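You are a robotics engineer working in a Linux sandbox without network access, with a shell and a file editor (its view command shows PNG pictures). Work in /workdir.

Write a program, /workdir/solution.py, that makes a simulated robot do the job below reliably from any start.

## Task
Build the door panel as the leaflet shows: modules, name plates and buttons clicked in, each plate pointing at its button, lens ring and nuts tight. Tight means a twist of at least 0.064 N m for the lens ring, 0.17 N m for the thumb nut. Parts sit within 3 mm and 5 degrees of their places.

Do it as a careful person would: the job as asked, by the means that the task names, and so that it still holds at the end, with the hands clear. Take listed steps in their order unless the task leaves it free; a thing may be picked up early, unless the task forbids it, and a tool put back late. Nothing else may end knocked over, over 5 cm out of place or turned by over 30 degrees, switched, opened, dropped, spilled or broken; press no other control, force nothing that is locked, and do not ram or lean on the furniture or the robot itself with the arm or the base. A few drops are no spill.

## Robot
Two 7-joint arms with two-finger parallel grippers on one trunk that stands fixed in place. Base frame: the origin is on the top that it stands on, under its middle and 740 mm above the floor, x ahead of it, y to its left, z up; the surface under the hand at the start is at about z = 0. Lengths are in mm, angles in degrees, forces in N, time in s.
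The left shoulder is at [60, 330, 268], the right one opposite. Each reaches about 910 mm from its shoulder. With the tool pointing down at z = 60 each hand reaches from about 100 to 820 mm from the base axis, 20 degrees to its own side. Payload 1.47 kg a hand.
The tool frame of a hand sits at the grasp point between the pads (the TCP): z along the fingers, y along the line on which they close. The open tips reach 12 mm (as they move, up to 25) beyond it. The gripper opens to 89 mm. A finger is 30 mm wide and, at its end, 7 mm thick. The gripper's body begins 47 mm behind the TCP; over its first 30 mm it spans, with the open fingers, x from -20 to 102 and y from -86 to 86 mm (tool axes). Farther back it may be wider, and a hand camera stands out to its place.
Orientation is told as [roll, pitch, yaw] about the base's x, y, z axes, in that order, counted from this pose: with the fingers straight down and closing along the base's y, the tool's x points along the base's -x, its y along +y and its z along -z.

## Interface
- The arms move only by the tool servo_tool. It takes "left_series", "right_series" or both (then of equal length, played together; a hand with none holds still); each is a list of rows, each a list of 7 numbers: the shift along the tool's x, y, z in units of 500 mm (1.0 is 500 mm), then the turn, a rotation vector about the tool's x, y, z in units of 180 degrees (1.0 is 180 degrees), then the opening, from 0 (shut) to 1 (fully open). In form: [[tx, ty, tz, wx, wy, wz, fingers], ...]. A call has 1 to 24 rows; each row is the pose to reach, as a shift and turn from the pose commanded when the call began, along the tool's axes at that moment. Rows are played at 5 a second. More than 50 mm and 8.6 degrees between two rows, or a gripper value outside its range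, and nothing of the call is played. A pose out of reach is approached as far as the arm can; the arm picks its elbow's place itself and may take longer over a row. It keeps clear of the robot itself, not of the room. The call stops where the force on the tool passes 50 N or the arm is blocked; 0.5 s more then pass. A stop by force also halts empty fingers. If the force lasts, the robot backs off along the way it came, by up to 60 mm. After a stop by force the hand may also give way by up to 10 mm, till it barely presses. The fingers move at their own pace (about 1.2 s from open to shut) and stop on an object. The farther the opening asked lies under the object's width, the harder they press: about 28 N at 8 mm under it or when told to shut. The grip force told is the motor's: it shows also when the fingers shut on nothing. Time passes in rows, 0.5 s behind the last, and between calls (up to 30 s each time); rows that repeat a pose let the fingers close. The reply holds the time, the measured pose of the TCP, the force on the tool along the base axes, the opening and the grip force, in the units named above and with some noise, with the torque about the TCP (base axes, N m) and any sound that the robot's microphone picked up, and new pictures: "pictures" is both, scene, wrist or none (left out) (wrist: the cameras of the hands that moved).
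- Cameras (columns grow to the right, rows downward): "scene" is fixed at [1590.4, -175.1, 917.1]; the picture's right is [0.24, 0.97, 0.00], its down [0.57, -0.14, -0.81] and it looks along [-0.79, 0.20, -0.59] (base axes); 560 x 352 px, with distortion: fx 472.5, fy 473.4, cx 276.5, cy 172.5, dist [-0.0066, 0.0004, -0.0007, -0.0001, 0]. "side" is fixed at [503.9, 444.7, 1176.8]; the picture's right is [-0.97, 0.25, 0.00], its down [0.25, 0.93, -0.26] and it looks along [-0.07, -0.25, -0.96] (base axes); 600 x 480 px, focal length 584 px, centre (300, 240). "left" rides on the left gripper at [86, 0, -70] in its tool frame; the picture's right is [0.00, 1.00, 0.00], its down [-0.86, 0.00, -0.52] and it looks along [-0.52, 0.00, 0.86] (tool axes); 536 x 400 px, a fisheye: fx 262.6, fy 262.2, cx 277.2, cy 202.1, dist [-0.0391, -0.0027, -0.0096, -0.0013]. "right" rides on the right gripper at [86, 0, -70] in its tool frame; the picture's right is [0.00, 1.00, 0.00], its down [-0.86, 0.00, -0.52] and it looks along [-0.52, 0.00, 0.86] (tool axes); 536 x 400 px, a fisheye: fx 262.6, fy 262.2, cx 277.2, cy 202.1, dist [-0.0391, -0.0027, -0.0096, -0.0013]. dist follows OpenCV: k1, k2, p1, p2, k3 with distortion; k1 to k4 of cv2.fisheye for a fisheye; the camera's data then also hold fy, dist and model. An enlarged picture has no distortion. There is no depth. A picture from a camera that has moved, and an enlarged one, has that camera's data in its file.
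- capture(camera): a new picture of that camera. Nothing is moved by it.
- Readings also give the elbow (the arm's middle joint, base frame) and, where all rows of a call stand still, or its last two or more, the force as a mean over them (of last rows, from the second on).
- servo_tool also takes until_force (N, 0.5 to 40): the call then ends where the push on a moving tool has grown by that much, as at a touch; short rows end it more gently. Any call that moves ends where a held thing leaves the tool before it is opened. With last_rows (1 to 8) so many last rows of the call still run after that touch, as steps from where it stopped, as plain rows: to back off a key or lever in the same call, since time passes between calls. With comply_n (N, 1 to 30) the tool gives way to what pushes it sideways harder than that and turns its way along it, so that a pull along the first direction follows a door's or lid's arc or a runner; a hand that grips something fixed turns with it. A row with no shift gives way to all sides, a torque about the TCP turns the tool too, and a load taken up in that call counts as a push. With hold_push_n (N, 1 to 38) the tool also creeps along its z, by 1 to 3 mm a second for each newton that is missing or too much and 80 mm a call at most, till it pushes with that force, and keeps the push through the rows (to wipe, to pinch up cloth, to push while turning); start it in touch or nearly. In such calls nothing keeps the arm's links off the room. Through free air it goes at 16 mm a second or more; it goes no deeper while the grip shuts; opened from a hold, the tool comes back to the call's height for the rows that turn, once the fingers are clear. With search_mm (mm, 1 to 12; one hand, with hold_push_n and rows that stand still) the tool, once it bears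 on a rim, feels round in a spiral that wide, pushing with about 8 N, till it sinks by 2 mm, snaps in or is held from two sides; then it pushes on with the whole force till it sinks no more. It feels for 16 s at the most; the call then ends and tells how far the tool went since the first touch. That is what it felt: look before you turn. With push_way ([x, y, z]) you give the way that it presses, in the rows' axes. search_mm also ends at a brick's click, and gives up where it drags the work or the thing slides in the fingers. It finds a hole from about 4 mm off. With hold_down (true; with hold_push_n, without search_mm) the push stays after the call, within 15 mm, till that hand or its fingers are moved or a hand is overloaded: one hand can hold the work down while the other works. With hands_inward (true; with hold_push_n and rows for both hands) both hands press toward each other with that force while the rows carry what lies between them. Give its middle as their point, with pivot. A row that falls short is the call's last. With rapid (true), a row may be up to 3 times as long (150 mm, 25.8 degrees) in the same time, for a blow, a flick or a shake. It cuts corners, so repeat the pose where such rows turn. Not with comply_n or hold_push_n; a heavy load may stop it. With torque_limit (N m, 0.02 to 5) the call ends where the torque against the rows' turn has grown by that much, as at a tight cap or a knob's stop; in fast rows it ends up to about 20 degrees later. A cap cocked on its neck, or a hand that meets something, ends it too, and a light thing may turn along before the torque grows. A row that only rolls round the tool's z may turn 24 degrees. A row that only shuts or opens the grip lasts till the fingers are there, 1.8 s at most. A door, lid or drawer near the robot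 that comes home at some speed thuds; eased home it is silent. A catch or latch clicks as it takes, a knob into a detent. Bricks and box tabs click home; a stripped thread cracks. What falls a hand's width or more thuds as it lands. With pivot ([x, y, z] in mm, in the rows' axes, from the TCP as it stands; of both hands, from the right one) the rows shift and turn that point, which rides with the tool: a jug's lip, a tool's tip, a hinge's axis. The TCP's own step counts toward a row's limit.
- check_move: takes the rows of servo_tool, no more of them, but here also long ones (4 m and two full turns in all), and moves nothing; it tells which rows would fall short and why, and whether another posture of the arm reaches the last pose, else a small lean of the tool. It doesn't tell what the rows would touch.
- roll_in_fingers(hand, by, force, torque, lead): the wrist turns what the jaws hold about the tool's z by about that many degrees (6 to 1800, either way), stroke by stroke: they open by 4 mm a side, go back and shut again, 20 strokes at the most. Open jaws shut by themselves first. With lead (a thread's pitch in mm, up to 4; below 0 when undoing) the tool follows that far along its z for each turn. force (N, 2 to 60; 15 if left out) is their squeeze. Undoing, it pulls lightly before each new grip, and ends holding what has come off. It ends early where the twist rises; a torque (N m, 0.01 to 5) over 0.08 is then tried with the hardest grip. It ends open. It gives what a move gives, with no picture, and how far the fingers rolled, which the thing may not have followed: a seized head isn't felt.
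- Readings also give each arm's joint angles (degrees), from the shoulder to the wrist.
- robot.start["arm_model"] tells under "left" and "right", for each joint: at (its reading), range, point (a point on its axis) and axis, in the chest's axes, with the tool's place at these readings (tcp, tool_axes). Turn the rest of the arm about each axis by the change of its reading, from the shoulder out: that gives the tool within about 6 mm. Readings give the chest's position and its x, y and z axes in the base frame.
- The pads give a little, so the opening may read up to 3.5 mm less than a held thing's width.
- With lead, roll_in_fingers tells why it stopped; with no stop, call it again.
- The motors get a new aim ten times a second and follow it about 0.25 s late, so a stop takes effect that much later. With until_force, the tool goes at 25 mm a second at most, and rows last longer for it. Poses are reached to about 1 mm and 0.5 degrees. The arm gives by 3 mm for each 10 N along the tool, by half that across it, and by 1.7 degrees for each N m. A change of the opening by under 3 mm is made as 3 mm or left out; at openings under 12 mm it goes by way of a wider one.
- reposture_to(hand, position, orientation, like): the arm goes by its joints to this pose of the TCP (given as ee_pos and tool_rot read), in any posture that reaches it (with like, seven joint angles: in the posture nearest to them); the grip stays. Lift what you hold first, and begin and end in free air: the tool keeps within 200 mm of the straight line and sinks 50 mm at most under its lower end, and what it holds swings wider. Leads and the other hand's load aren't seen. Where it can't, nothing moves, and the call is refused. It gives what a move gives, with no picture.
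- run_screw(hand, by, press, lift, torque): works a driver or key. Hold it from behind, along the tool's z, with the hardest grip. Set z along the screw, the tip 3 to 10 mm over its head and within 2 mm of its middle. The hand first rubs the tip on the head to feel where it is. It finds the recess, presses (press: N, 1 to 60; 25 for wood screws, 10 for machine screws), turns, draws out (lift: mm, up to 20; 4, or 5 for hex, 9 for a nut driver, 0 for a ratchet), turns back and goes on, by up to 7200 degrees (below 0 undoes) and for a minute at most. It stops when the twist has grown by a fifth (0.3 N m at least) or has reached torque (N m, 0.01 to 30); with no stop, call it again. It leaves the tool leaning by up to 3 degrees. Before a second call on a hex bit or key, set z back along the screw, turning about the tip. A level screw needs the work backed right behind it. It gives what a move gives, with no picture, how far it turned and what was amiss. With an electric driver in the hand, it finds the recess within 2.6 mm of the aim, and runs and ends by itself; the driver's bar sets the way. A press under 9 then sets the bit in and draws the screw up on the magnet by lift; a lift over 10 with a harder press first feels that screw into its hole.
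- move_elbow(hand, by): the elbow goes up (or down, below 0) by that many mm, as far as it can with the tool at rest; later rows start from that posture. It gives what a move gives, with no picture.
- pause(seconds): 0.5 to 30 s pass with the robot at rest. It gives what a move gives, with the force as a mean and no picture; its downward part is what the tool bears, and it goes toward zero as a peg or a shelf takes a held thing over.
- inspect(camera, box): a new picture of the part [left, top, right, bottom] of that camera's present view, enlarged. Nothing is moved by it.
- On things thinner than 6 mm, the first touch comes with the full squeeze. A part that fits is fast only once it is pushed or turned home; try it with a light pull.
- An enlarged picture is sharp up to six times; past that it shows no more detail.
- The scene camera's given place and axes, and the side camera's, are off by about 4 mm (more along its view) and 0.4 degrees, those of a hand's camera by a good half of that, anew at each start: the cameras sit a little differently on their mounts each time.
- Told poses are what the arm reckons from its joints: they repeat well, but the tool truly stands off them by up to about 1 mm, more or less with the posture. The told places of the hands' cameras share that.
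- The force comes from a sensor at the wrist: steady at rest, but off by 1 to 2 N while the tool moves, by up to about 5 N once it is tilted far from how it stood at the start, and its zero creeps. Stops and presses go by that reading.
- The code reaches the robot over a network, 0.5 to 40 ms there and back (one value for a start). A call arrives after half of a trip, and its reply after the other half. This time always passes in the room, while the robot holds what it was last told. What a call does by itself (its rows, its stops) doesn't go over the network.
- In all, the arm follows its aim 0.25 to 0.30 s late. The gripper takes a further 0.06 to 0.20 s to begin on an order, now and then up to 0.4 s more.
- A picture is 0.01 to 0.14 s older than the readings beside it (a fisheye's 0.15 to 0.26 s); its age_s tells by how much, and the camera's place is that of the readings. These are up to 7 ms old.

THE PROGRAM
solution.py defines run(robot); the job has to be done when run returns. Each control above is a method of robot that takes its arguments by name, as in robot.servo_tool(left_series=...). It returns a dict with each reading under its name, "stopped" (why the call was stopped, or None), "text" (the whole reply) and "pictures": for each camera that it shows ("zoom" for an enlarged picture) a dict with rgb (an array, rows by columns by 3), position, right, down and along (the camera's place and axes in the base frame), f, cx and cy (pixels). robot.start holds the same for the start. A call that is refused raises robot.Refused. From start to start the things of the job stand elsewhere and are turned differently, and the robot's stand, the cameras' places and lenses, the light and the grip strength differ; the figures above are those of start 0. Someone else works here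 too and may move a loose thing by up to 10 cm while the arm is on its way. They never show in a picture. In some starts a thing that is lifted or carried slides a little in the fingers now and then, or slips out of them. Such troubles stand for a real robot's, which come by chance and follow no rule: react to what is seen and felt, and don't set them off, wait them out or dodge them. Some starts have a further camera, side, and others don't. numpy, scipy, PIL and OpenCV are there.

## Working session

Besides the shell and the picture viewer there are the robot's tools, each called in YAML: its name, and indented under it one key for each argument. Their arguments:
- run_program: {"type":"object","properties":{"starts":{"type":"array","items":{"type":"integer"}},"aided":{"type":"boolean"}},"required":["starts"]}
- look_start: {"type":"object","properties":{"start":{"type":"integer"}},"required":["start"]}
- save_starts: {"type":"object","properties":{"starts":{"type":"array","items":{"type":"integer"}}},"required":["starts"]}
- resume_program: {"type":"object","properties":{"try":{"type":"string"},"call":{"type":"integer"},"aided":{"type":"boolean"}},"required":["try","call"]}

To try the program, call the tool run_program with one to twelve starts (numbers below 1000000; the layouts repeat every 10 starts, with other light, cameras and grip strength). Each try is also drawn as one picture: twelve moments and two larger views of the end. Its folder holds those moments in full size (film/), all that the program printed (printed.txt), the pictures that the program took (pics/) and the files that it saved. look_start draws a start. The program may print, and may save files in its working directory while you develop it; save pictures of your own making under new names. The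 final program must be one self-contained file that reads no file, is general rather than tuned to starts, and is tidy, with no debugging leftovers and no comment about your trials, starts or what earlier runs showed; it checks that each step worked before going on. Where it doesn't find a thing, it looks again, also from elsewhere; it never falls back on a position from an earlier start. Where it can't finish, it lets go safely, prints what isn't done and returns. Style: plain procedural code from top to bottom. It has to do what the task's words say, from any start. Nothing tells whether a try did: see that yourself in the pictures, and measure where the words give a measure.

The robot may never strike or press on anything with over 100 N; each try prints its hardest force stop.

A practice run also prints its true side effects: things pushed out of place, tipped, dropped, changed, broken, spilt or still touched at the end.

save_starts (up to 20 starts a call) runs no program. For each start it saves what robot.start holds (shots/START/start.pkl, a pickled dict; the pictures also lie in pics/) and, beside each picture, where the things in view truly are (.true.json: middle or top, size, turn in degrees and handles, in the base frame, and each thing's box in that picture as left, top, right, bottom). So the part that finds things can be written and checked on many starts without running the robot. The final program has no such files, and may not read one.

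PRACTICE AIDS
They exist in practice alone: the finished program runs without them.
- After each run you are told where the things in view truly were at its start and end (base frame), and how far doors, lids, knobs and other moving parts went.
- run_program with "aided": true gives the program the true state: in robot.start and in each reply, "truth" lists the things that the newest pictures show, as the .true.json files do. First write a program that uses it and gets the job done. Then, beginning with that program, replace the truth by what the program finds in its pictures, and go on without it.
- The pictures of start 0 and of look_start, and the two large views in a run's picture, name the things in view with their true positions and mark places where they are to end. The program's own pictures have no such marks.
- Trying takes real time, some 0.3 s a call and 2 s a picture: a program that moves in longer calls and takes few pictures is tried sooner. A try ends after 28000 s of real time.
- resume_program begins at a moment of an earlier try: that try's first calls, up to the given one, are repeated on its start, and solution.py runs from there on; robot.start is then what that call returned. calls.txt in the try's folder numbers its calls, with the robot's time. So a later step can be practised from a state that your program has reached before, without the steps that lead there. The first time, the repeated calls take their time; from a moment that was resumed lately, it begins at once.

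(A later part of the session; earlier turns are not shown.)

```bash
cd /workdir && cat src/d_arm.py src/e_room.py src/f_move.py
```

```text
# ---------------------------------------------------------------- the arms

HANDS = ("left", "right")
OTHER = {"left": "right", "right": "left"}
MIRROR = {"left": -1, "right": 1}
ELBOWS = (0, -25, 25, -50, 50, -115, -135, -155)  # beyond 90, the shoulder's housing goes to the outer side
PARKED = {"left": ((65, 540, 380, 0, 0, 0), -115), "right": ((8, 290, 430, 0, 0, 0), 0)}  # polar pose and elbow
ARM = {}


def learn_arm(hand, start):
    model = start["arm_model"][hand]
    chest = pose_of_axes(*start["chest axes"], start["chest position"])
    points = apply(chest, model["point"])
    ARM[hand] = dict(at=np.array(model["at"]), range=np.array(model["range"]), points=points, shoulder=points[1],
                     axes=unit(np.array(model["axis"]) @ chest[:3, :3].T),
                     tcp=chest @ pose_of_axes(*model["tool_axes"], model["tcp"]))
    home = from_polar(hand, PARKED[hand][0])
    ARM[hand].update(home=home, parked=posture(hand, home[None], PARKED[hand][1])[0])


def forward(hand, joints):
    """The joints' points and axes and the tool's pose, for each row of joint angles."""
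    arm = ARM[hand]
    steps = pose(arm["points"], arm["axes"] * (joints - arm["at"])[..., None]) @ pose(-arm["points"])
    for k in range(1, 7):
        steps[:, k] = steps[:, k - 1] @ steps[:, k]
    points, axes = ((steps[..., :3, :3] @ arm[key][..., None])[..., 0] for key in ("points", "axes"))
    return points + steps[..., :3, 3], axes, steps[:, 6] @ arm["tcp"]


def solve(hand, poses, joints, free, rounds):
    """Joint angles for the tool poses, from the given ones on, and how far they miss."""
    for _ in range(rounds):
        points, axes, T = forward(hand, joints)
        error = np.c_[poses[:, :3, 3] - T[:, :3, 3], 300 * np.radians(turn_of(poses @ inverse(T)))]
        J = np.concatenate([np.cross(axes, T[:, None, :3, 3] - points), 300 * axes], 2) * free[:, None]
        step = np.degrees(J @ np.linalg.solve(np.swapaxes(J, 1, 2) @ J + 50 * np.eye(6), error[..., None]))[..., 0]
        joints = joints + step / np.maximum(np.abs(step).max(1, keepdims=True) / 30, 1)
    return joints, length(error)


def polar(hand, T):
    """A tool pose as bearing, distance and height from the shoulder, and its lean and facing there."""
    out = T[..., :3, 3] - ARM[hand]["shoulder"] * (1, 1, 0)
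    local = spin(-heading(out)) @ T
    lean = turn_onto(-UP, local[..., :3, 2])
    facing = heading((pose(turn=-lean) @ local)[..., :3, 0])
    return np.stack([heading(out), length(out[..., :2]), out[..., 2], lean[..., 0], lean[..., 1], facing], -1)


def from_polar(hand, p):
    p = np.asarray(p, float)
    shift, lean = p[..., [1, 0, 2]] * (1, 0, 1), p[..., 3:6] * (1, 1, 0)
    foot = pose(ARM[hand]["shoulder"] * (1, 1, 0))
    return foot @ spin(p[..., 0]) @ pose(shift, lean) @ spin(p[..., 5] + 180) @ DOWN


def posture(hand, poses, elbow):
    """The joint angles for each tool pose with the elbow swung by this angle, and how far they miss."""
    p = polar(hand, poses)
    joints = np.tile(vec(0, 15 if abs(elbow) < 90 else -15, elbow, 110, 0, 55, 0), (len(poses), 1))
    joints[:, 0], joints[:, 6] = MIRROR[hand] * p[:, 0] - elbow, -MIRROR[hand] * p[:, 5]
    return solve(hand, poses, joints, vec(1, 1, 0, 1, 1, 1, 1), 12)


def arm_balls(hand, joints):
    """Balls that fill the arm, from its column to the hand, four to a link: centres and radii."""
    points, axes, T = forward(hand, joints)
    shoulder, top, elbow, wrist, flange = (points[:, k] for k in (1, 2, 3, 5, 6))
    side, hinge, nod = (MIRROR[hand] * axes[:, k] for k in (1, 3, 5))
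    upper, fore, z = unit(top - shoulder), MIRROR[hand] * axes[:, 4], T[:, :3, 2]
    knee = wrist - fore * np.sum(fore * (wrist - elbow), 1, keepdims=True)
    links = ((shoulder - 220 * UP, shoulder - 90 * UP, 52), (shoulder - 25 * side, shoulder + 65 * side, 56),
             (shoulder + 60 * side + 75 * upper, shoulder + 20 * side + 150 * upper, 68),
             (shoulder + 180 * upper, top - 30 * upper, 50), (elbow + 20 * hinge, elbow - 65 * hinge, 62),
             (0.4 * elbow + 0.6 * knee - 50 * hinge + 50 * fore, knee + 130 * fore, 50),
             (knee + 170 * fore, wrist - 60 * fore, 42), (wrist - 45 * nod, wrist + 45 * nod, 42),
             (flange - 110 * z, flange + 60 * z, 44), (apply(T, (0, 0, -30)), apply(T, (70, 0, -100)), 50))
    shares = np.linspace(0, 1, 4)
    return (np.stack([a + (b - a) * s for a, b, _ in links for s in shares], 1),
            np.repeat([radius for *_, radius in links], len(shares)))


# ---------------------------------------------------------------- what stands where
# A thing has a name, a kind, a shape and a pose. While a hand holds it, "hand" names that hand
# and "hold" is the tool's pose in the thing's frame.

THINGS = []
ARM_MARGIN = dict(leaflet=8, trunk=8, panel=8, table=35)


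def add_thing(name, kind, T):
    THINGS.append(dict(name=name, kind=kind, form=SHAPES[kind], pose=T, hand=None, hold=None, done=False, tried=[],
                       margin=0))
    return THINGS[-1]


def things_of(*kinds):
    return [thing for thing in THINGS if thing["kind"] in kinds]


def resting(*but):
    """The things that no hand holds, without the given ones."""
    return [thing for thing in THINGS if not thing["hand"] and not any(thing is other for other in but)]


def held(hand):
    return next((thing for thing in THINGS if thing["hand"] == hand), None)


def centre(thing):
    return apply(thing["pose"], thing["form"]["middle"])


def corners_of(thing):
    return apply(thing["pose"], thing["form"]["corners"])


def clearance(form, poses, things, far=25.0):
    """The least distance of a shape from the things in each of its poses, up to far."""
    room = np.full(len(poses), far, float)
    for thing in things:
        other, relative = thing["form"], inverse(thing["pose"]) @ poses
        spread = apply(relative, form["corners"]) - other["middle"]
        outside = np.maximum(spread.min(1), -spread.max(1)) - other["size"] / 2
        near = np.flatnonzero((outside.max(1) < room) & (room > -3))
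        if len(near):
            inward = distance(other["solids"], apply(relative[near], form["points"])).min(1)
            outward = distance(form["solids"], apply(inverse(relative[near]), other["points"])).min(1)
            room[near] = np.minimum(room[near], np.minimum(inward, outward))
    return room


def arm_ease(hand, joints, miss):
    """How much room the arm has in each posture: to its limits, itself, the other arm and tall things."""
    low, high = ARM[hand]["range"].T
    ease = np.minimum(joints - low, high - joints).min(1) - 5
    ease = np.minimum(ease, np.minimum(joints[:, 3] - 38, joints[:, 5] - 4))  # elbow and wrist stay bent
    balls, radii = arm_balls(hand, joints)
    other = arm_balls(OTHER[hand], joints_of(OTHER[hand]) if held(OTHER[hand]) else ARM[OTHER[hand]]["parked"])[0]
    for others, sizes, own in ((balls[:, :12], radii[:12], np.r_[24:36]), (other, radii + 12, np.r_[24:36, 39])):
        apart = length(others[:, :, None] - balls[:, None, own]) - sizes[:, None] - radii[own]
        ease = np.minimum(ease, apart.min((1, 2)))
    for thing in things_of(*ARM_MARGIN):
        if not thing["hand"]:
            room = distance(thing["form"]["solids"], apply(inverse(thing["pose"]), balls[:, 4:36])) - radii[4:36]
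            ease = np.minimum(ease, room.min(1) - ARM_MARGIN[thing["kind"]])
    return np.where(miss < 1, ease, -100)


def strain(joints, ease):
    """A cost for postures with little room left, a swung elbow, or the wrist rolled far or nearly straight."""
    return (np.maximum(12 - ease, 0) / 6 + np.abs(joints[:, 2]) / 70 + np.maximum(np.abs(joints[:, 6]) - 110, 0) / 25
            + np.maximum(30 - joints[:, 5], 0) / 15)


def best_posture(hand, poses):
    """For each tool pose the joint angles with the least strain, and that strain (infinite if there are none)."""
    best, least = np.zeros((len(poses), 7)), np.full(len(poses), np.inf)
    hopeful = length(apply(poses, (0, 0, -230)) - ARM[hand]["shoulder"]) < 720
    for elbow in ELBOWS:
        todo = np.flatnonzero(hopeful & (least > abs(elbow) / 70 + 0.3))
        if len(todo):
            joints, miss = posture(hand, poses[todo], elbow)
            ease = arm_ease(hand, joints, miss)
            cost = np.where(ease > 0, strain(joints, ease), np.inf)
            better = cost < least[todo]
            best[todo[better]], least[todo[better]] = joints[better], cost[better]
    return best, least


# ---------------------------------------------------------------- moving and taking pictures

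STATE = {}
OPENING = {}
LENS = {}
FULL_GAP, PARTS_TOP = 88.8, 45.0


def order(control, **arguments):
    try:
        reply = getattr(STATE["robot"], control)(**arguments)
    except STATE["robot"].Refused as refusal:
        raise Trouble(f"{control} was refused: {refusal}")
    STATE.update(reply, clicks=STATE["clicks"] + ("snap" in reply["text"]))
    return reply


def tool(hand):
    turn = Rotation.from_euler("xyz", STATE[hand + "_tool_rot"], degrees=True).as_rotvec()
    return pose(STATE[hand + "_ee_pos"], np.degrees(turn)) @ DOWN


def downward(hand):
    """The way straight down in the tool's axes."""
    return (-tool(hand)[2, :3]).tolist()


def gap(hand):
    return STATE[hand + "_finger_gap"]


def force_on(hand):
    return vec(*STATE[hand + "_wrist_force"])


def joints_of(hand):
    return np.array([STATE[hand + "_joint angles"]])


def series(hand, poses):
    steps = inverse(tool(hand)) @ np.array(poses)
    turns, fingers = turn_of(steps), np.full(len(steps), np.clip(OPENING[hand] / FULL_GAP, 0, 1))
    for before, turn in zip(turns, turns[1:]):
        if length(turn - before) > 180:
            turn -= 360 * unit(turn)
    return {hand + "_series": np.c_[steps[:, :3, 3] / 500, turns / 180, fingers].tolist()}


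def play(hand, poses, **options):
    """Plays tool poses as rows of one call, and keeps track of what the hand holds."""
    reply = order("servo_tool", **series(hand, poses), **options)
    thing = held(hand)
    if thing:
        thing["pose"] = tool(hand) @ inverse(thing["hold"])
        if gap(hand) < thing["width"] - min(5, thing["width"] / 2):
            thing.update(hand=None, lost=True)
            raise Trouble(f"the {thing['name']} slipped out of the fingers")
    return reply


def set_fingers(hand, opening):
    OPENING[hand] = opening
    return play(hand, [tool(hand)])


def follow(hand, poses):
    """Goes through poses in free air."""
    poses = list(poses)
    for _ in range(len(poses) // 22 + 4):
        stop = play(hand, poses[:22])["stopped"]
        if stop and "left the tool" not in stop:
            raise Trouble(f"the {hand} hand was {stop}")
        apart = [length(T[:3, 3] - tool(hand)[:3, 3]) + 5 * length(turn_of(T @ inverse(tool(hand)))) for T in poses[:22]]
        poses = poses[np.argmin(apart) if stop else 22:]
        if not poses:
            return
    raise Trouble(f"the {hand} hand keeps stopping")


def line(A, B, step, angle=7):
    """Poses on the straight way from A to B."""
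    shift, turn = B[:3, 3] - A[:3, 3], turn_of(B @ inverse(A))
    count = int(max(length(shift) / step, length(turn) / angle)) + 1
    return [pose(shift * k / count) @ turned_about(A, A[:3, 3], turn * k / count) for k in range(1, count + 1)]


def glide(hand, T, step=30):
    follow(hand, line(tool(hand), T, step) + [T])


def settle(hand, T, tolerance):
    """Takes up what is left between the tool and its aim."""
    for _ in range(3):
        if length(tool(hand)[:3, 3] - T[:3, 3]) < tolerance and length(turn_of(T @ inverse(tool(hand)))) < tolerance:
            break
        glide(hand, T)


def touch(hand, T, force, step=5):
    """Goes straight toward T, and tells whether the tool met something on the way."""
    for _ in range(3):
        stop = play(hand, line(tool(hand), T, step)[:24], until_force=force)["stopped"]
        if not stop or "left the tool" not in stop:
            break
    return bool(stop)


def reposture(hand, T, joints):
    """Takes the arm by its joints to this tool pose, in this posture."""
    angles = Rotation.from_matrix((T @ DOWN)[:3, :3]).as_euler("xyz", degrees=True)
    order("reposture_to", hand=hand, position=T[:3, 3].tolist(), orientation=angles.tolist(), like=joints.tolist())


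def swing(hand, stops, fine):
    """Tool poses through polar stops, in steps that servo_tool takes, each cut into so many parts."""
    poses = []
    for a, b in zip(stops, stops[1:]):
        probe = from_polar(hand, np.linspace(a, b, 9))
        shifts, turns = length(np.diff(probe[:, :3, 3], axis=0)), length(turn_of(probe[1:] @ inverse(probe[:-1])))
        count = int(8 * max(shifts.max() / 44, turns.max() / 7.5)) + 1
        poses += list(from_polar(hand, np.linspace(a, b, count * fine + 1)[1:]))
    return np.array(poses)


def hand_room(hand, poses):
    """The room around the hand and what it holds in each pose; parts may lie anywhere on the table."""
    thing, narrow = held(hand), round(min(gap(hand), OPENING[hand]))
    bodies = [(thing["form"], poses @ inverse(thing["hold"]))] if thing else []
    bodies.append((hand_shape(narrow, round(max(gap(hand), OPENING[hand]))), poses))
    return np.min([np.minimum(clearance(form, T, resting()), apply(T, form["corners"])[..., 2].min(1) - PARTS_TOP)
                   for form, T in bodies], 0)


def ways(hand, target):
    """The rows of ways to the target on which the hand touches nothing, the lowest first."""
    a, b = polar(hand, tool(hand)), polar(hand, target)
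    a[5] += 360 * round((-MIRROR[hand] * joints_of(hand)[0, 6] - a[5]) / 360)
    margin = min(12, *hand_room(hand, np.array([tool(hand), target]))) - 1.5
    for rise, pull in [(None, 0), *product((0, 30, 70, 130, 210, 300), (0, 0.8))]:
        ups = [] if rise is None else [p + (0, 0, max(a[2], b[2]) + rise - p[2], 0, 0, 0) for p in (a, b)]
        for up, p in zip(ups, (a, b)):
            up[1] += np.clip(np.clip(p[1], 330, 560) - p[1], *(pull * (up[2] - p[2]) * vec(-1, 1)))
        if hand_room(hand, swing(hand, [a, *ups, b], 3)).min() >= margin:
            yield swing(hand, [a, *ups, b], 4 if held(hand) and held(hand)["kind"] == "leaflet" else 1)


def posture_costs(hand, starts, miss, poses):
    """What it costs to bring the arm into each of these postures and to follow the poses from there."""
    now, here = joints_of(hand), tool(hand)
    steps = [(joints, miss) for joints in np.linspace(now, starts, 9)]
    for T in poses:
        steps.append(solve(hand, np.tile(T, (len(starts), 1, 1)), steps[-1][0], np.ones(7), 4))
    ease = arm_ease(hand, *map(np.concatenate, zip(*steps))).reshape(len(steps), -1)
    costs = strain(steps[-1][0], ease[9:].min(0)) + np.abs(starts - now).max(1) / 200
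    costs[ease.min(0) < min(0, ease[0, 0]) - 2] = np.inf
    for k in np.flatnonzero(costs < costs[0]):
        swept = forward(hand, np.linspace(now[0], starts[k], 9))[2]
        if hand_room(hand, swept @ inverse(swept[0]) @ here).min() < min(5, hand_room(hand, here[None])[0] - 3):
            costs[k] = np.inf
    return costs


def set_elbow(hand, poses):
    """Swings the elbow, if need be, so that the arm can follow these poses; tells whether it can."""
    elbows = list(ELBOWS)
    for reluctance in (0.8, 20, 20, np.inf):
        options = [(joints_of(hand), [0])] + [posture(hand, tool(hand)[None], elbow) for elbow in elbows]
        starts, miss = map(np.concatenate, zip(*options))
        costs = posture_costs(hand, starts, miss, poses) + np.r_[0, [reluctance] * len(elbows)]
        best = np.argmin(costs)
        if best == 0:
            return costs[0] < np.inf
        del elbows[best - 1]
        with suppress(Trouble):
            reposture(hand, tool(hand), starts[best])
    return False


def in_reach(hand, poses):
    some = np.unique(np.linspace(0, len(poses) - 1, 24).round().astype(int))
    return "every row is in reach" in order("check_move", **series(hand, poses[some]))["text"]


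def travel(hand, target, opening=None, alone=True):
    """Goes to the target, clear of everything; tells whether there was a way."""
    if alone and not held(OTHER[hand]):
        park(OTHER[hand])
    before = OPENING[hand]
    OPENING[hand] = before if opening is None else opening
    for poses in ways(hand, target):
        if set_elbow(hand, poses) and in_reach(hand, poses):
            follow(hand, [*poses, target, target])
            return True
    OPENING[hand] = before
    return False


def go(hand, target, opening=None, alone=True):
    """Goes to the target, if need be by way of a pose in which the arm can change its posture freely."""
    if travel(hand, target, opening, alone):
        return
    here, there = polar(hand, tool(hand)), polar(hand, target)
    for way in ((there[0], 440, 220), (here[0], 440, 220), (20 * MIRROR[hand], 500, 320)):
        if travel(hand, from_polar(hand, (*way, 0, 0, there[5])), None, alone):
            if travel(hand, target, opening, alone):
                return
    raise Trouble(f"the {hand} hand finds no free way")


def park(hand):
    """Takes an arm out of the other's way."""
    home, parked = ARM[hand]["home"], ARM[hand]["parked"]
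    if length(tool(hand)[:3, 3] - home[:3, 3]) > 30:
        go(hand, home, alone=False)
    if np.abs(joints_of(hand) - parked).max() > 20:
        with suppress(Trouble):
            reposture(hand, home, parked[0])


def photo(hand, points, border=0):
    """An enlarged picture of these points from the hand's camera."""
    lens, local = LENS[hand], apply(inverse(tool(hand) @ MOUNT[hand]), points)
    off = np.radians(angle_between(local, UP))
    bent = off * np.polyval([*lens["dist"][::-1], 1], off ** 2)
    size = np.array(lens["rgb"].shape[1::-1]) - 1
    pixels = np.clip((lens["cx"], lens["cy"]) + lens["f"] * bent[:, None] * unit(local[:, :2]), 0, size)
    half = int(np.clip(np.ptp(pixels, axis=0).max() / 2 + lens["f"] * border / length(local).mean(), 40, 150))
    u, v = np.clip((pixels.min(0) + pixels.max(0)) / 2, half, size - half).astype(int).tolist()
    picture = order("inspect", camera=hand, box=[u - half, v - half, u + half, v + half])["pictures"]["zoom"]
    return make_view(picture, hand, tool(hand), gap(hand))


def begin(robot):
    STATE.update(robot.start, robot=robot, clicks=0, rounds=0)
    THINGS.clear()
    add_thing("table", "table", pose())
    add_thing("trunk", "trunk", pose())
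    for hand in HANDS:
        learn_arm(hand, robot.start)
        add_thing(hand + " arm", "column", pose(ARM[hand]["shoulder"] * (1, 1, 0)))
        LENS[hand], OPENING[hand] = robot.start["pictures"][hand], FULL_GAP
        MOUNT[hand] = inverse(tool(hand)) @ pose_of_axes(*(LENS[hand][k] for k in ("right", "down", "along", "position")))
```

```bash
cd /workdir && cat src/g_find.py src/g_look.py src/jj_leaflet.py; cat x/dbg.py x/full.py x/drop.py
```

```text
# ---------------------------------------------------------------- searching a plane
# The views are laid onto planes at several heights. Edges that really lie at a height fall
# together there, and a shape is sought by summing them along its own edges.

CELL, LEVEL = 1.5, 4.0
AROUND = np.array(list(product((-1, 0, 1), repeat=3)))


def cells(low, high):
    xs, ys = np.meshgrid(*(np.arange(a, b, CELL) for a, b in zip(low, high)))
    return np.dstack([xs, ys, 0 * xs])


def shown_cells(view, points, others):
    coarse = points[::6, ::6]
    shown = seen(view, coarse.reshape(-1, 3), others).reshape(coarse.shape[:2])
    shown = np.kron(ndimage.binary_erosion(shown, border_value=1), np.ones((6, 6), int))
    return shown[:points.shape[0], :points.shape[1]]


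def edge_maps(views, plane, grid, others=(), fine=1):
    """A function that gives, for a height and one of 8 directions, how well the views show such edges."""
    @lru_cache(maxsize=None)
    def field(level):
        total, count = np.zeros(grid.shape[:2], np.complex64), np.full(grid.shape[:2], 0.4, np.float32)
        points = apply(plane, grid + level * LEVEL * UP)
        for view in views:
            shown = shown_cells(view, points, others)
            for window in ndimage.find_objects(shown):
                pixels = project(view, points[window])
                image = sample(view["colour"], cv2.resize(pixels, None, fx=fine, fy=fine))
                slope = (cv2.Sobel(image, cv2.CV_32F, 1, 0) + 1j * cv2.Sobel(image, cv2.CV_32F, 0, 1)) * fine / 8
                doubled = np.sum(slope ** 2, 2).reshape(len(pixels), fine, -1, fine).mean((1, 3))
                strength = np.sqrt(np.abs(doubled)) + 1e-3
                total[window] += shown[window] * doubled / strength / (
                    cv2.dilate(strength, np.ones((5, 5))) + 1 + 2 * view["grain"])
                count[window] += shown[window]
        return total / count

    @lru_cache(maxsize=None)
    def layer(level, direction):
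        return (-120 * np.real(field(level) * np.exp(-1j * np.pi / 4 * direction))).astype(np.int16)

    return layer


def top_edges(form, T, count):
    """Some of the edge samples that show from above, with rare directions favoured: points, directions."""
    above = apply(inverse(T), T[:3, 3] + 1e5 * UP)
    edges = facing_edges(form["edges"], above, 0.5)
    edges = edges[~hidden(form["solids"], edges[:, :3], above, 0.5)]
    directions = np.round(heading(edges[:, 3:6] @ T[:3, :3].T) / 22.5).astype(int) % 8
    shares = np.cumsum(edges[:, 14] / np.bincount(directions)[directions] ** 0.5)
    chosen = np.searchsorted(shares, (np.arange(count) + 0.5) / count * shares[-1])
    return apply(T, edges[chosen, :3]), directions[chosen].tolist()


def add_shifted(total, image, shift):
    ends = [[slice(max(0, sign * step), max(0, size + sign * step)) for step, size in zip(shift, total.shape)]
            for sign in (-1, 1)]
    total[tuple(ends[0])] += image[tuple(ends[1])]


def search(form, starts, layer, grid, filled=None):
    """The likeliest places of a shape, each a shift of one of its start poses, with their scores.

    filled tells how likely something lies in each cell: it should under the shape, and not around it.
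    """
    best, which = np.full(grid.shape[:2], -9999, np.int16), np.zeros(grid.shape[:2], int)
    filled = None if filled is None else (200 * filled).astype(np.int16)
    for k, T in enumerate(starts):
        points, directions = top_edges(form, T, 80)
        maps = [layer(round(z / LEVEL), direction) for z, direction in zip(points[:, 2], directions)]
        if filled is not None:
            signs = AROUND[(np.abs(AROUND @ T[2, :3]) < 0.6) & AROUND.any(1)][:8]
            probes = [signs * (form["size"] / 2 + margin) for margin in (-4, 12)]
            points = np.r_[points, apply(T, form["middle"] + np.concatenate(probes))]
            maps += [filled] * len(signs) + [-filled // 2] * len(signs)
        total = np.zeros_like(best)
        for image, shift in zip(maps, np.round(points[:, 1::-1] / CELL).astype(int).tolist()):
            add_shifted(total, image, shift)
        which[total > best] = k
        best = np.maximum(best, total)
    peaks = np.argwhere((best == ndimage.maximum_filter(best, int(form["size"].min() / CELL / 4) | 3)) & (best > 1200))
    peaks = sorted(map(tuple, peaks), key=lambda cell: -best[cell])
    return [(pose(grid[cell]) @ starts[which[cell]], best[cell] / 9600) for cell in peaks[:150]]


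def lying(form, up, yaw, height):
    """The shape with this direction up, its middle over the origin and its foot at this height."""
    T = spin(yaw) @ pose(turn=turn_onto(vec(*up), UP))
    return pose(-apply(T, form["middle"]) * (1, 1, 0) + (height - apply(T, form["corners"])[:, 2].min()) * UP) @ T


def period_of(kind, up):
    return PERIOD[kind] if abs(up[2]) == 1 else 360


def ways_to_lie(kind, up, heights):
    form, period = SHAPES[kind], period_of(kind, up)
    count = max(1, round(period * length(form["size"][:2]) / 500))
    return [lying(form, up, period * k / count, height) for k in range(count) for height in heights]


def search_space(form, stacks, points, possible):
    """The likeliest poses of a shape that lies any way up, with its middle at one of the possible points.

    stacks holds, for each of the 8 directions, the edge maps of all the points' levels.
    """
    longest, count, found = np.argmax(form["size"]), round(0.6 * length(form["size"])), []
    pitches = min(15, 1300 / form["size"][longest]) * np.arange(-4, 5)
    blank = np.where(possible, 0, -9999).astype(np.int16)
    for pitch, roll in np.radians(list(product(pitches, range(0, 360, 15)))):
        up, peaks = np.roll([np.sin(pitch), np.cos(pitch) * np.cos(roll), np.cos(pitch) * np.sin(roll)], longest), []
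        for T in spin(np.arange(count) * 360 / count) @ pose(turn=turn_onto(up, UP)) @ pose(-form["middle"]):
            (edges, directions), total = top_edges(form, T, 60), blank.copy()
            for direction, shift in zip(directions, np.round(edges[:, ::-1] / (LEVEL, CELL, CELL)).astype(int).tolist()):
                add_shifted(total, stacks[direction], shift)
            peaks.append((total.max(), pose(points.reshape(-1, 3)[np.argmax(total)]) @ T))
        found += sorted(peaks, key=lambda peak: -peak[0])[:2]
    return [T for _, T in sorted(found, key=lambda peak: -peak[0])[:80]]


# ---------------------------------------------------------------- looking

TALL = ("leaflet", "trunk", "column")
SIGHT = unit(vec(-0.23, 0, 1))
SURVEY = [*product(["left"], ((230, 450), (310, 320), (400, 210), (500, 100), (330, -60), (220, 50), (90, 130), (140, 230))),
          *product(["right"], ((440, 20), (610, -10), (720, -130), (800, -250), (670, -400), (560, -290), (450, -170),
                               (290, -190)))]
TABLE = vec(-590, -245), vec(590, 300)  # where parts can lie, in the panel's frame
BEARINGS = {"left": (-68, 65), "right": (8, 60)}


def gaze(hand, origin, point, facing):
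    """The tool pose that puts the camera at the origin and shows the point clear of the fingers."""
    T = spin(np.asarray(facing) + 180) @ DOWN
    return pose(origin, turn_onto(apply(T, SIGHT), point - origin)) @ T @ pose(-MOUNT[hand][:3, 3])


def overview(hand, spot, height=470):
    """A wide view of a spot on the table from high above, or None if there is no way there."""
    point, shoulder = vec(*spot, 0), ARM[hand]["shoulder"] * (1, 1, 0)
    bearing = np.clip(heading(point - shoulder), *BEARINGS[hand])
    origin = shoulder + apply(spin(bearing), (np.clip(length(point - shoulder), 340, 620), 0, height))
    if travel(hand, gaze(hand, origin, point, bearing), FULL_GAP):
        return photo(hand, [point], 0.47 * length(point - origin))
    return None


def overviews(stops):
    """Wide views of these spots, each by its hand. Every round of looking is from a little elsewhere."""
    STATE["rounds"] += 1
    aside = apply(spin(137 * STATE["rounds"]), (35, 0, 0))[:2] * (STATE["rounds"] > 1)
    return [view for view in (overview(hand, spot + aside) for hand, spot in stops) if view]


def in_sight(hand, points):
    """Whether the hand's camera has a near and free view of the points from above, as it stands."""
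    E = tool(hand) @ MOUNT[hand]
    slopes = apply(inverse(E), points)
    slopes = slopes[:, :2] / np.maximum(slopes[:, 2:], 1)
    free = not any(hidden(thing["form"]["solids"], apply(inverse(thing["pose"]), points),
                          apply(inverse(thing["pose"]), E[:3, 3]), 0).any() for thing in things_of(*TALL))
    return (free and np.all((slopes > (-0.7, -0.05)) & (slopes < 0.7)) and length(points - E[:3, 3]).max() < 340
            and angle_between(E[:3, 3] - points, UP).max() < 42)


def come_to_see(hand, point, far, facing, earlier=(), opening=FULL_GAP):
    """Brings the camera that far from a point, facing about that way, and not where earlier ones stood."""
    ways = np.array([apply(spin(a) @ pose(turn=(0, slant, 0)), UP) for slant in (14, 28, 42) for a in range(0, 360, 30)])
    ways, turns = np.tile(ways, (12, 1)), np.repeat(np.arange(-180, 180, 30), len(ways))
    origins = point + far * apply(spin(facing), ways)
    poses = gaze(hand, origins, point, facing + turns)
    cost = np.abs(turns) / 50 + angle_between(poses[:, :3, 2], -UP) / 20 + best_posture(hand, poses)[1]
    if len(earlier):
        cost += np.maximum(26 - angle_between(origins[:, None] - point, np.array(earlier) - point).min(1), 0) / 3
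    for thing in things_of(*TALL):
        back = inverse(thing["pose"])
        cost += 10 * hidden(thing["form"]["solids"], apply(back, origins), apply(back, point), -10)
    poses = poses[[k for k in np.argsort(cost)[:60] if cost[k] < np.inf]]
    return any(travel(hand, T, opening) for T in poses[hand_room(hand, poses) > 15][:6])


# ---------------------------------------------------------------- a leaflet that lies in the way
# The leaflet's stand may have toppled onto the chassis, where it lies like a tent. A level hand then
# takes it by an end of its ridge, one finger inside, and sets it down behind the panel for the while.

RIDGE_WIDTH, BALANCE = 30, vec(0, 104, -40)
RIDGE_HOLDS = np.concatenate([pose((0, 11.2, -9.1), (-30, 0, 0)) @ pose((-195 * end, 0, 0), (0, 90 * end, 0)) @ spin([0, 180])
                              for end in (1, -1)])
EAVES = np.concatenate([np.linspace((-210, y, z), (210, y, z), 200) for y, z in ((302, -3), (95, -166.5))])


def floor_under(points):
    """The height of the table, the mat or the panel with its parts under each point."""
    back, floor = inverse(panel()["pose"]), 0
    local = apply(back, points)[..., :2]
    for thing in things_of("mat", "panel") + [thing for thing in THINGS if thing["done"]]:
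        for corners in (apply(back @ thing["pose"], body["corners"]) for body in thing["form"]["solids"]):
            inside = np.all((local > corners.min(0)[:2]) & (local < corners.max(0)[:2]), -1)
            floor = np.maximum(floor, inside * (corners[:, 2].max() + MAT_TOP))
    return floor


def come_to_rest(T):
    """The pose in which the leaflet lies lowest when it is let down from about this one."""
    poses = turned_about(T, apply(T, BALANCE), list(product(range(-20, 21), range(-20, 21), [0])))
    eaves = apply(poses, EAVES)
    poses = lifted(poses, (floor_under(eaves) - eaves[..., 2]).max(1))
    return poses[np.argmin(apply(poses, BALANCE)[:, 2])]


def places_aside(leaflet, views):
    """Free places for the leaflet behind the panel, the roomiest first."""
    grid = cells((-450, 95), (350, 500))
    taken = (clutter(views, grid, screens()) > 0.5) & ~footprints([leaflet], grid, 3)
    crowd = np.exp(-ndimage.distance_transform_edt(~ndimage.binary_opening(taken, np.ones((6, 6)))) * CELL / 20)
    flat = inverse(panel()["pose"]) @ come_to_rest(pose(apply(panel()["pose"], (0, 600, 0)) - centre(leaflet)) @ leaflet["pose"])
    flat = spin(-wrap(2 * heading(flat[:3, 0])) / 2) @ pose(-apply(flat, BALANCE) * (1, 1, 0)) @ flat
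    x, y, turn = np.array(list(product(range(-200, 101, 20), range(160, 381, 10), range(-20, 21, 5))), float).T
    poses = pose(np.c_[x, y, 0 * x]) @ spin(turn) @ flat
    under = apply(poses, np.linspace(*EAVES.reshape(2, -1, 3)[:, np.r_[0:200:10, -1]], 12).reshape(-1, 3))
    costs = 0.2 * np.abs(x) - under[..., 1].min(1) + 2000 * sample(crowd, (under - grid[0, 0])[..., :2] / CELL).mean(1)
    behind = (under[..., 1].min(1) > 100) & (under[..., 1].max(1) < 490)
    poses = panel()["pose"] @ poses[behind][np.argsort(costs[behind])]
    return poses[clearance(leaflet["form"], poses, things_of("trunk", "column")) > 15]


def before_ridge(tools):
    """Where the tool waits outside the leaflet: tipped forward, so that the wrist needs less room behind it."""
    tools = backed(tools, 45)
    return turned_about(tools, tools[..., :3, 3], 0.22 * turn_onto(tools[..., :3, 2], -UP))


def ridge_costs(leaflet, T):
    """What each hold on the ridge costs each hand, while the leaflet lies in this pose or hangs over it."""
    now, leaflet["pose"], tools = leaflet["pose"], T, T @ RIDGE_HOLDS
    stops = before_ridge(tools), backed(tools, 15), lifted(tools, 100)
    costs = [np.max([best_posture(hand, stop)[1] for stop in stops], 0) for hand in HANDS]
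    leaflet["pose"] = now
    return np.array(costs)


def leave_ridge(hand):
    set_fingers(hand, FULL_GAP)
    outside = before_ridge(tool(hand))
    glide(hand, backed(tool(hand), 15), 15)
    glide(hand, outside, 8)


def lower_leaflet(hand, goal):
    """Lets the held leaflet down and draws the fingers out of it."""
    leaflet = held(hand)
    glide(hand, lifted(goal, 40) @ leaflet["hold"], 8)
    touch(hand, lifted(goal, -10) @ leaflet["hold"], 6, 2.5)
    note("touch", leaflet, gap(hand), inverse(goal) @ leaflet["pose"])
    leaflet.update(hand=None, pose=goal)
    leave_ridge(hand)


def carry_leaflet(leaflet, goals):
    """Takes the leaflet by its ridge and lets it down at one of the goals, an early one if it can."""
    start, tools = leaflet["pose"], leaflet["pose"] @ RIDGE_HOLDS
    taking = ridge_costs(leaflet, start) + [reluctance(leaflet, hand, tools) + np.zeros(4) for hand in HANDS]
    costs = np.array([taking + ridge_costs(leaflet, goal) + rank / 25 for rank, goal in enumerate(goals[:100])])
    if np.isinf(costs).all():
        raise Trouble("no hand can move the leaflet")
    rank, which, k = np.unravel_index(np.argmin(costs), costs.shape)
    hand = HANDS[which]
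    leaflet["tried"].append((hand, tools[k]))
    go(hand, before_ridge(tools[k]), FULL_GAP)
    try:
        grip(hand, leaflet, RIDGE_HOLDS[k], RIDGE_WIDTH, 20, 15)
        glide(hand, lifted(tool(hand), 100), 6)
        lower_leaflet(hand, goals[rank] if travel(hand, lifted(goals[rank], 100) @ leaflet["hold"]) else start)
    except Trouble:
        if held(hand):
            lower_leaflet(hand, come_to_rest(leaflet["pose"]))
        else:
            leave_ridge(hand)
        raise


def see_leaflet(leaflet):
    """Surveys the table, fits the leaflet anew, and returns the views."""
    form, views = leaflet["form"], overviews(SURVEY)
    starts = [T for T in (leaflet["pose"], find_leaflet(views)) if T is not None]
    fits = [fit(form, T, views, (8, 8, 8, 2, 2, 2), (12, 9, 6, 4, 3, 2, 2)) for T in starts]
    note("leaflet", leaflet, edge_score(form, fits[0], views, (), 2.5), inverse(leaflet["pose"]) @ fits[0])
    leaflet.update(pose=max(fits, key=lambda T: edge_score(form, T, views, (), 2.5)), lost=False)
    return views


def move_leaflet(leaflet, goals):
    """Brings the leaflet to one of the goals, and returns new views of the table."""
    leaflet["tried"] = []
    for _ in range(3):
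        try:
            carry_leaflet(leaflet, goals)
        except Trouble as trouble:
            print(f"leaflet: {trouble}")
        views = see_leaflet(leaflet)
        if np.any(length(apply(goals, BALANCE) - apply(leaflet["pose"], BALANCE)) < 20):
            return views
    raise Trouble("the leaflet is not where it should be")


def clear_panel(views):
    """Moves the leaflet aside if it lies on the panel; returns views of the table as it is then."""
    for leaflet in things_of("leaflet"):
        if clearance(leaflet["form"], leaflet["pose"][None], [panel()])[0] < 20:
            leaflet["home"] = leaflet["pose"]
            return move_leaflet(leaflet, places_aside(leaflet, views))
    return views


def put_leaflet_back():
    for leaflet in things_of("leaflet"):
        if "home" in leaflet:
            see_leaflet(leaflet)
            move_leaflet(leaflet, come_to_rest(leaflet["home"])[None])


# ================= development only
import pickle, time
SHOTS = []
T0 = time.time()
_make_view = make_view
def make_view(picture, hand, T, g):
    v = _make_view(picture, hand, T, g)
    import inspect as _i
    tag = "<".join(f.function for f in _i.stack()[2:5])
    SHOTS.append(dict(picture, rgb=cv2.imencode('.png', picture['rgb'])[1], tag=tag, hand=hand, pose=(T[:3, 3], T[:3, :3]), gap=g, mount=MOUNT[hand].copy(), joints=STATE[hand + "_joint angles"],
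                      time=STATE["time"], truth=STATE.get("truth"), things=[(t["name"], t["kind"], t["pose"].copy(), t["hand"]) for t in THINGS]))
    v["index"] = len(SHOTS) - 1
    return v
def dump():
    pickle.dump(SHOTS, open('shots.pkl', 'wb'))
    pickle.dump(([(t["name"], t["kind"], t["pose"]) for t in THINGS], MOUNT), open('things.pkl', 'wb'))
np.set_printoptions(suppress=True, linewidth=200)
_order = order
def order(control, **arguments):
    r = _order(control, **arguments)
    if r["stopped"] and not any(k in str(r["stopped"]) for k in ("as much as was asked", "left the tool", "it sank", "rose to the torque")): print("!! STOP", STATE["time"], control, {k: v for k, v in arguments.items() if "series" not in k}, extra(r)[:300], STATE["left_wrist_force"], STATE["right_wrist_force"])
    if "leant" in r["text"]: print("!! LEANT", control, extra(r), STATE["left_joint angles"], STATE["right_joint angles"])
    return r
def extra(r): return " | ".join(l for l in r["text"].split("\n") if l and not l.startswith(("left_", "right_", "time", "chest", "left joints", "right joints")))
def st(h, tag=""):
    r = STATE
    print(f"{tag} t={r['time']} real={time.time()-T0:.0f} p={r[h+'_ee_pos']} rpy={r[h+'_tool_rot']} F={r[h+'_wrist_force']} T={r[h+'_ft_torque']} gap={r[h+'_finger_gap']} q={r[h+'_joint angles']}", extra(r))
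def show(T): return f"{T[:3,3].round(2)} yaw {heading(T[:3,0]):.2f} tilt {angle_between(T[:3,2],UP):.2f}"

_in_reach = in_reach
def in_reach(hand, poses):
    ok = _in_reach(hand, poses)
    if not ok:
        q = joints_of(hand)
        for T in poses: q = solve(hand, T[None], q, np.ones(7), 4)[0]
        t = STATE["text"]; print("   refused:", hand, len(poses), t[t.find("(row"):][:85].replace("\n", " "), joints_of(hand)[0].round(), q[0].round(), polar(hand, poses[-1]).round())
    return ok

_reposture = reposture
def reposture(h, T, q):
    q0 = joints_of(h)[0]
    try: _reposture(h, T, q)
    except Trouble: print("   reposture REFUSED", h, q0.round()[:3], q.round()[:3], bool(held(h)), T[2, 3].round()); raise
    if np.abs(joints_of(h)[0] - q).max() > 15: print("   reposture off", h, q0.round()[:3], q.round()[:3], joints_of(h)[0].round()[:3], bool(held(h)))
def note(tag, thing, value, T):
    print(f"   {STATE['time']:.0f} {tag} {value:.2f} d{T[:3,3].round(1)} r{turn_of(T).round(1)}", brief() if tag in ("touch", "search", "press", "roll") else "")
def brief():
    t = extra(STATE)
    for a, b in (("the force on the tool changed by as much as was asked", "TOUCH"), ("stopped in ", ""), ("the twist at the wrist rose to the torque asked for", "TIGHT")): t = t.replace(a, b)
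    import re
    return re.sub(r"hardest press of base[^|]*\|?|the (left|right) tool went |stops so far[^|]*\|?|; the commanded[^|]*|\((left|right) hand\)", "", t)[:130] + f" F{max((STATE[h + '_wrist_force'] for h in HANDS), key=length)}"
def say(p):
    h = p["hand"]; A, B = p["start"] @ p["hold"], p["goal"] @ p["hold"]
    print(f"{p['thing']['name']} t={STATE['time']:.0f} real={time.time()-T0:.0f} {h} c{p['cost']:.1f} w{p['width']} tip{apply(p['hold'], (0, 0, tip_reach(p['width']))).round(1)} A{polar(h, A).round().astype(int)} B{polar(h, B).round().astype(int)}")

CHECKS = []
def checkpoint(tag):
    CHECKS.append(dict(tag=tag, time=STATE["time"], things=[{k: v for k, v in t.items() if k != "form"} for t in THINGS], mount=dict(MOUNT), arm=ARM, opening=dict(OPENING),
                       lens={h: dict(l, rgb=l["rgb"].shape) for h, l in LENS.items()}))
    CHECKS[-1] = pickle.loads(pickle.dumps(CHECKS[-1])); pickle.dump(CHECKS, open('checks.pkl', 'wb'))
def restore(robot, c):
    STATE.update(robot.start, robot=robot, clicks=0, rounds=1); ARM.update(c["arm"]); MOUNT.update(c["mount"]); OPENING.update(c["opening"])
    LENS.update({h: dict(l, rgb=np.zeros(l["rgb"], np.uint8)) for h, l in c["lens"].items()})
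    THINGS[:] = [dict(dict(tried=[], margin=0), **t, form=SHAPES[t["kind"]]) for t in c["things"]]
    for h in HANDS:
        home = from_polar(h, PARKED[h][0]); ARM[h].update(home=home, parked=posture(h, home[None], PARKED[h][1])[0])
    order("pause", seconds=0.5)
_install = install
def install(name, *a):
    checkpoint(name); return _install(name, *a)

_run = run
def run(robot):
    try: _run(robot)
    finally:
        dump(); print(" " * 3000); print("end", STATE["time"], "real", round(time.time() - T0), "done", sum(t["done"] for t in THINGS))


DROP = {}
_set_in = set_in
def set_in(hand, seat):
    if not DROP:
        rng = np.random.default_rng(int(STATE["robot"].start["pictures"]["scene"]["rgb"].sum())); first = rng.choice([0, 3, 7, 10])
        DROP.update(rng=rng, steps={k for k in range(first, 16) if rng.random() < 0.3 + first / 30}); print("drops at", sorted(DROP["steps"]))
    step, rng, thing = 16 - len(steps_left()), DROP["rng"], held(hand)
    if step in DROP["steps"]:
        DROP["steps"].discard(step)
        T = panel()["pose"] @ seat; T = turned_about(T, T[:3, 3], UP * rng.uniform(-40, 40))
        T[:3, 3] = apply(panel()["pose"], (np.clip(seat[0, 3] + rng.uniform(-110, 110), -150, 150), rng.uniform(-45, 45), rng.uniform(68, 82)))
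        go(hand, T @ thing["hold"])
        thing.update(hand=None, lost=True); set_fingers(hand, opening_for(thing["width"], 6)); order("pause", seconds=1.0)
        raise Trouble(f"DROPPED at {apply(inverse(panel()['pose']), T[:3, 3]).round()}")
    return _set_in(hand, seat)
```

```bash
cd /workdir && cat t82.py; cat t83.py; cat t60.py; ls runs | tail -50 | tr '\n' ' '; cat res.py; cat lg2.sh
```

```text
# flip test in confirm views for nuts and buttons
from t60 import *
np.set_printoptions(suppress=True,linewidth=200)
def hole(L,pol,w):
    return L.shape([L.cylinder(0, 0, 11.5, 4.8, 14.9), L.cylinder(0, 0, 7.1, 0, 4.8)], L.circle(0, 0, 0, 3.2, pol, facing=-1,weight=w),[L.post(0, 0, 5, 14, 16)])
R={}
for d in sys.argv[1:]:
    S=pickle.load(open(d+'/shots.pkl','rb'))
    for i,s in enumerate(S):
        if not s['tag'].startswith('confirm') or not s['truth']: continue
        tp=s['pose'][0]; c=[(np.linalg.norm(T[:3,3]-tp),n,T) for n,k,T,h in s['things'] if k in('nut','button','plate','ring','block','rail','camera','speaker','reader')]
        _,n,T=min(c,key=lambda x:x[0])
        if n not in('nut','button'): continue
        L,g,V=load(d,[i]); th=[t for t in L.THINGS if np.allclose(t['pose'],T)][0]; x=min((x for x in s['truth'] if n in x['name']),key=lambda x:L.length(L.centre(th)-x['centre']),default=None)
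        if not x or L.length(L.centre(th)-x['centre'])>6: continue
        others=L.screens(th); plumb=np.arange(3)==np.argmax(np.abs(T[2,:3])); slack=np.r_[np.where(plumb,.3,3),np.where(plumb,8,.5)]
        row=[]
        for form in [th['form']]+([hole(L,0,2)] if n=='nut' else []):
            m=L.pose(form['middle']); row+=[round(max(L.edge_score(form,L.fit(form,A,V,slack,(2,1.5,1,.7,.5,.5),others),V,others) for A in L.aside(W)),2) for W in(T,T@m@L.pose(turn=(180,0,0))@L.inverse(m))]
        R.setdefault((n,round(L.angle_between(T[:3,2],L.UP)/45)*45,round(x['tilt']/45)*45),[]).append(tuple(map(float,row)))
for k,v in sorted(R.items()): print(k,len(v),'worst',sorted(v,key=lambda r:r[0]-r[1])[:7])
from t60 import *
L,g,V=load('runs/040_start134',[123,124])
for pol,w in((1,1),(0,1),(0,2)):
  f=L.SHAPES['nut']=L.shape([L.cylinder(0, 0, 11.5, 4.8, 14.9), L.cylinder(0, 0, 7.1, 0, 4.8)], L.circle(0, 0, 0, 3.2, pol, facing=-1,weight=w),[L.post(0, 0, 5, 14, 16)])
  for up in(L.UP,-L.UP):
    m,_,T=L.best_fit('nut',L.aside(L.pose((305,180,0))@L.lying(f,up,0,8)),V,L.screens()); print(pol,w,up,round(m,2),[round(L.edge_score(f,T,[v]),2) for v in V],T[:3,3].round(1))
# general search for a tumbled part, offline
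from dev import *
import time,sys,re
def load(d,idx):
    L,g=lib(); S=pickle.load(open(d+'/shots.pkl','rb')); start=int(re.search(r'start(\d+)',d)[1])
    class R: pass
    R.start=pickle.load(open(f'shots/{start%10}/start.pkl','rb')); g['begin'](R); V=[]
    for i in idx:
        p=dict(S[i],rgb=cv2.imdecode(S[i]['rgb'],1)); T=np.eye(4); T[:3,3],T[:3,:3]=p['pose']; L.MOUNT[p['hand']]=p['mount']
        V.append(L.make_view(p,p['hand'],T,p['gap']))
    L.THINGS.clear()
    for n,k,T,h in S[idx[0]]['things']: L.add_thing(n,k,T)
    return L,g,V
if __name__=='__main__':
    for d in('runs/036_start97','runs/036_start98'):
        S=pickle.load(open(d+'/shots.pkl','rb')); print([i for i,s in enumerate(S) if 'find_on_panel' in s['tag']][:14])
030_start76 030_start77 030_start79 030_start80 031_start76 032_start5 032_start8 033_start5 034_start5 034_start8 035_start82 035_start83 035_start84 035_start85 035_start88 036_start105 036_start90 036_start91 036_start95 036_start96 036_start97 036_start98 036_start99 037_start110 037_start111 037_start112 037_start113 037_start114 037_start116 037_start117 037_start119 038_start120 038_start121 038_start122 038_start123 038_start124 038_start126 038_start127 038_start128 039_start127 040_start130 040_start131 040_start132 040_start133 040_start134 040_start135 040_start136 040_start137 040_start138 040_start139 #!/usr/bin/env python3
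# ./res.py RUN_DIR            lists checkpoints;   ./res.py RUN_DIR K [x/exp.py]   builds solution.py that resumes there
import sys,pickle,base64,os,zlib
d=sys.argv[1]; C=pickle.load(open(d+'/checks.pkl','rb')); calls=[l.split() for l in open(d+'/calls.txt') if l.split()[0].isdigit()]
num=lambda c:max([int(l[0]) for l in calls if float(l[1])<=c['time']+.01] or [0])
if len(sys.argv)<3:
    print(' | '.join(f"{k} {c['tag']} call {num(c)}" for k,c in enumerate(C))); sys.exit()
c=C[int(sys.argv[2])]
open('x/res.py','w').write(f"""
import base64, zlib
CHECK = pickle.loads(zlib.decompress(base64.b64decode({base64.b64encode(zlib.compress(pickle.dumps(c)))!r})))
def begin(robot): restore(robot, CHECK)
def look_around(): return []
""")
os.system('./build.sh x/dbg.py x/res.py '+' '.join(sys.argv[3:])+' x/full.py'); print(c['tag'],'call',num(c))
#!/bin/bash
# ./lg2.sh RUN [N]: troubles and finds only
grep -v "refused\|^ *$" $1/printed.txt | awk '/ t=[0-9]+ real/{f=1} f' | grep -v " press \| panel [0-9.]* d\[ *-\?[012]\.\| grip \| in hand 0\.[2-9]\| touch \| seated 0\.[3-9]\| roll \| search \| confirm 0\.[3-9]\| c[0-5]\.[0-9] w\|reposture" | sed -E 's/ +/ /g; s/ real=[0-9]+//; s/ tip\[[^]]*\]//' | cut -c1-125 | uniq | head -${2:-40}
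```

```bash
cd /workdir && cat ed.py; for d in runs/040_*; do echo $d $(grep -c "slipped" $d/printed.txt) $(grep -E "^[a-z ]+: " $d/printed.txt | cut -c1-60 | tr '\n' ';' | cut -c1-330); done; cat t71.py
```

```text
def sub(f,a,b):
    import glob
    f=glob.glob(f'/workdir/src/{f}_*.py')[0] if len(f)==1 else f
    s=open(f).read(); assert s.count(a)==1,(f,a,s.count(a)); open(f,'w').write(s.replace(a,b))
runs/040_start130 1 reader: the reader slipped out of the fingers;yellow plate: the fingers did not close on the yellow plate;nut: the fingers met something on the way to the nut;
runs/040_start131 0 block: the fingers did not close on the block;
runs/040_start132 0 green plate: the fingers did not close on the green plate;
runs/040_start133 0 reader: the fingers did not close on the reader;
runs/040_start134 2 block: the block slipped out of the fingers;nut: the nut slipped out of the fingers;nut: the nut does not go in;nut: the nut does not get tight;
runs/040_start135 0
runs/040_start136 0 camera: the fingers did not close on the camera;
runs/040_start137 0
runs/040_start138 0
runs/040_start139 2 rail: the rail slipped out of the fingers;rail: no hand can take the rail;rail: no hand can take the rail;nut: the nut slipped out of the fingers;
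import pickle,sys,numpy as np
S=pickle.load(open(sys.argv[1]+'/shots.pkl','rb')); key=sys.argv[2]
last=None
for i,s in enumerate(S):
    t=s.get('truth')
    if not t: continue
    cur=sorted((tuple(int(c) for c in x['centre']),x['tilt']) for x in t if key in x['name'])
    new=[c for c in cur if last is None or not any(np.abs(np.array(c[0])-l[0]).max()<2 for l in last)]
    if new: print(i,round(s['time']),s['tag'][:40],new)
    last=(last or [])+new
```

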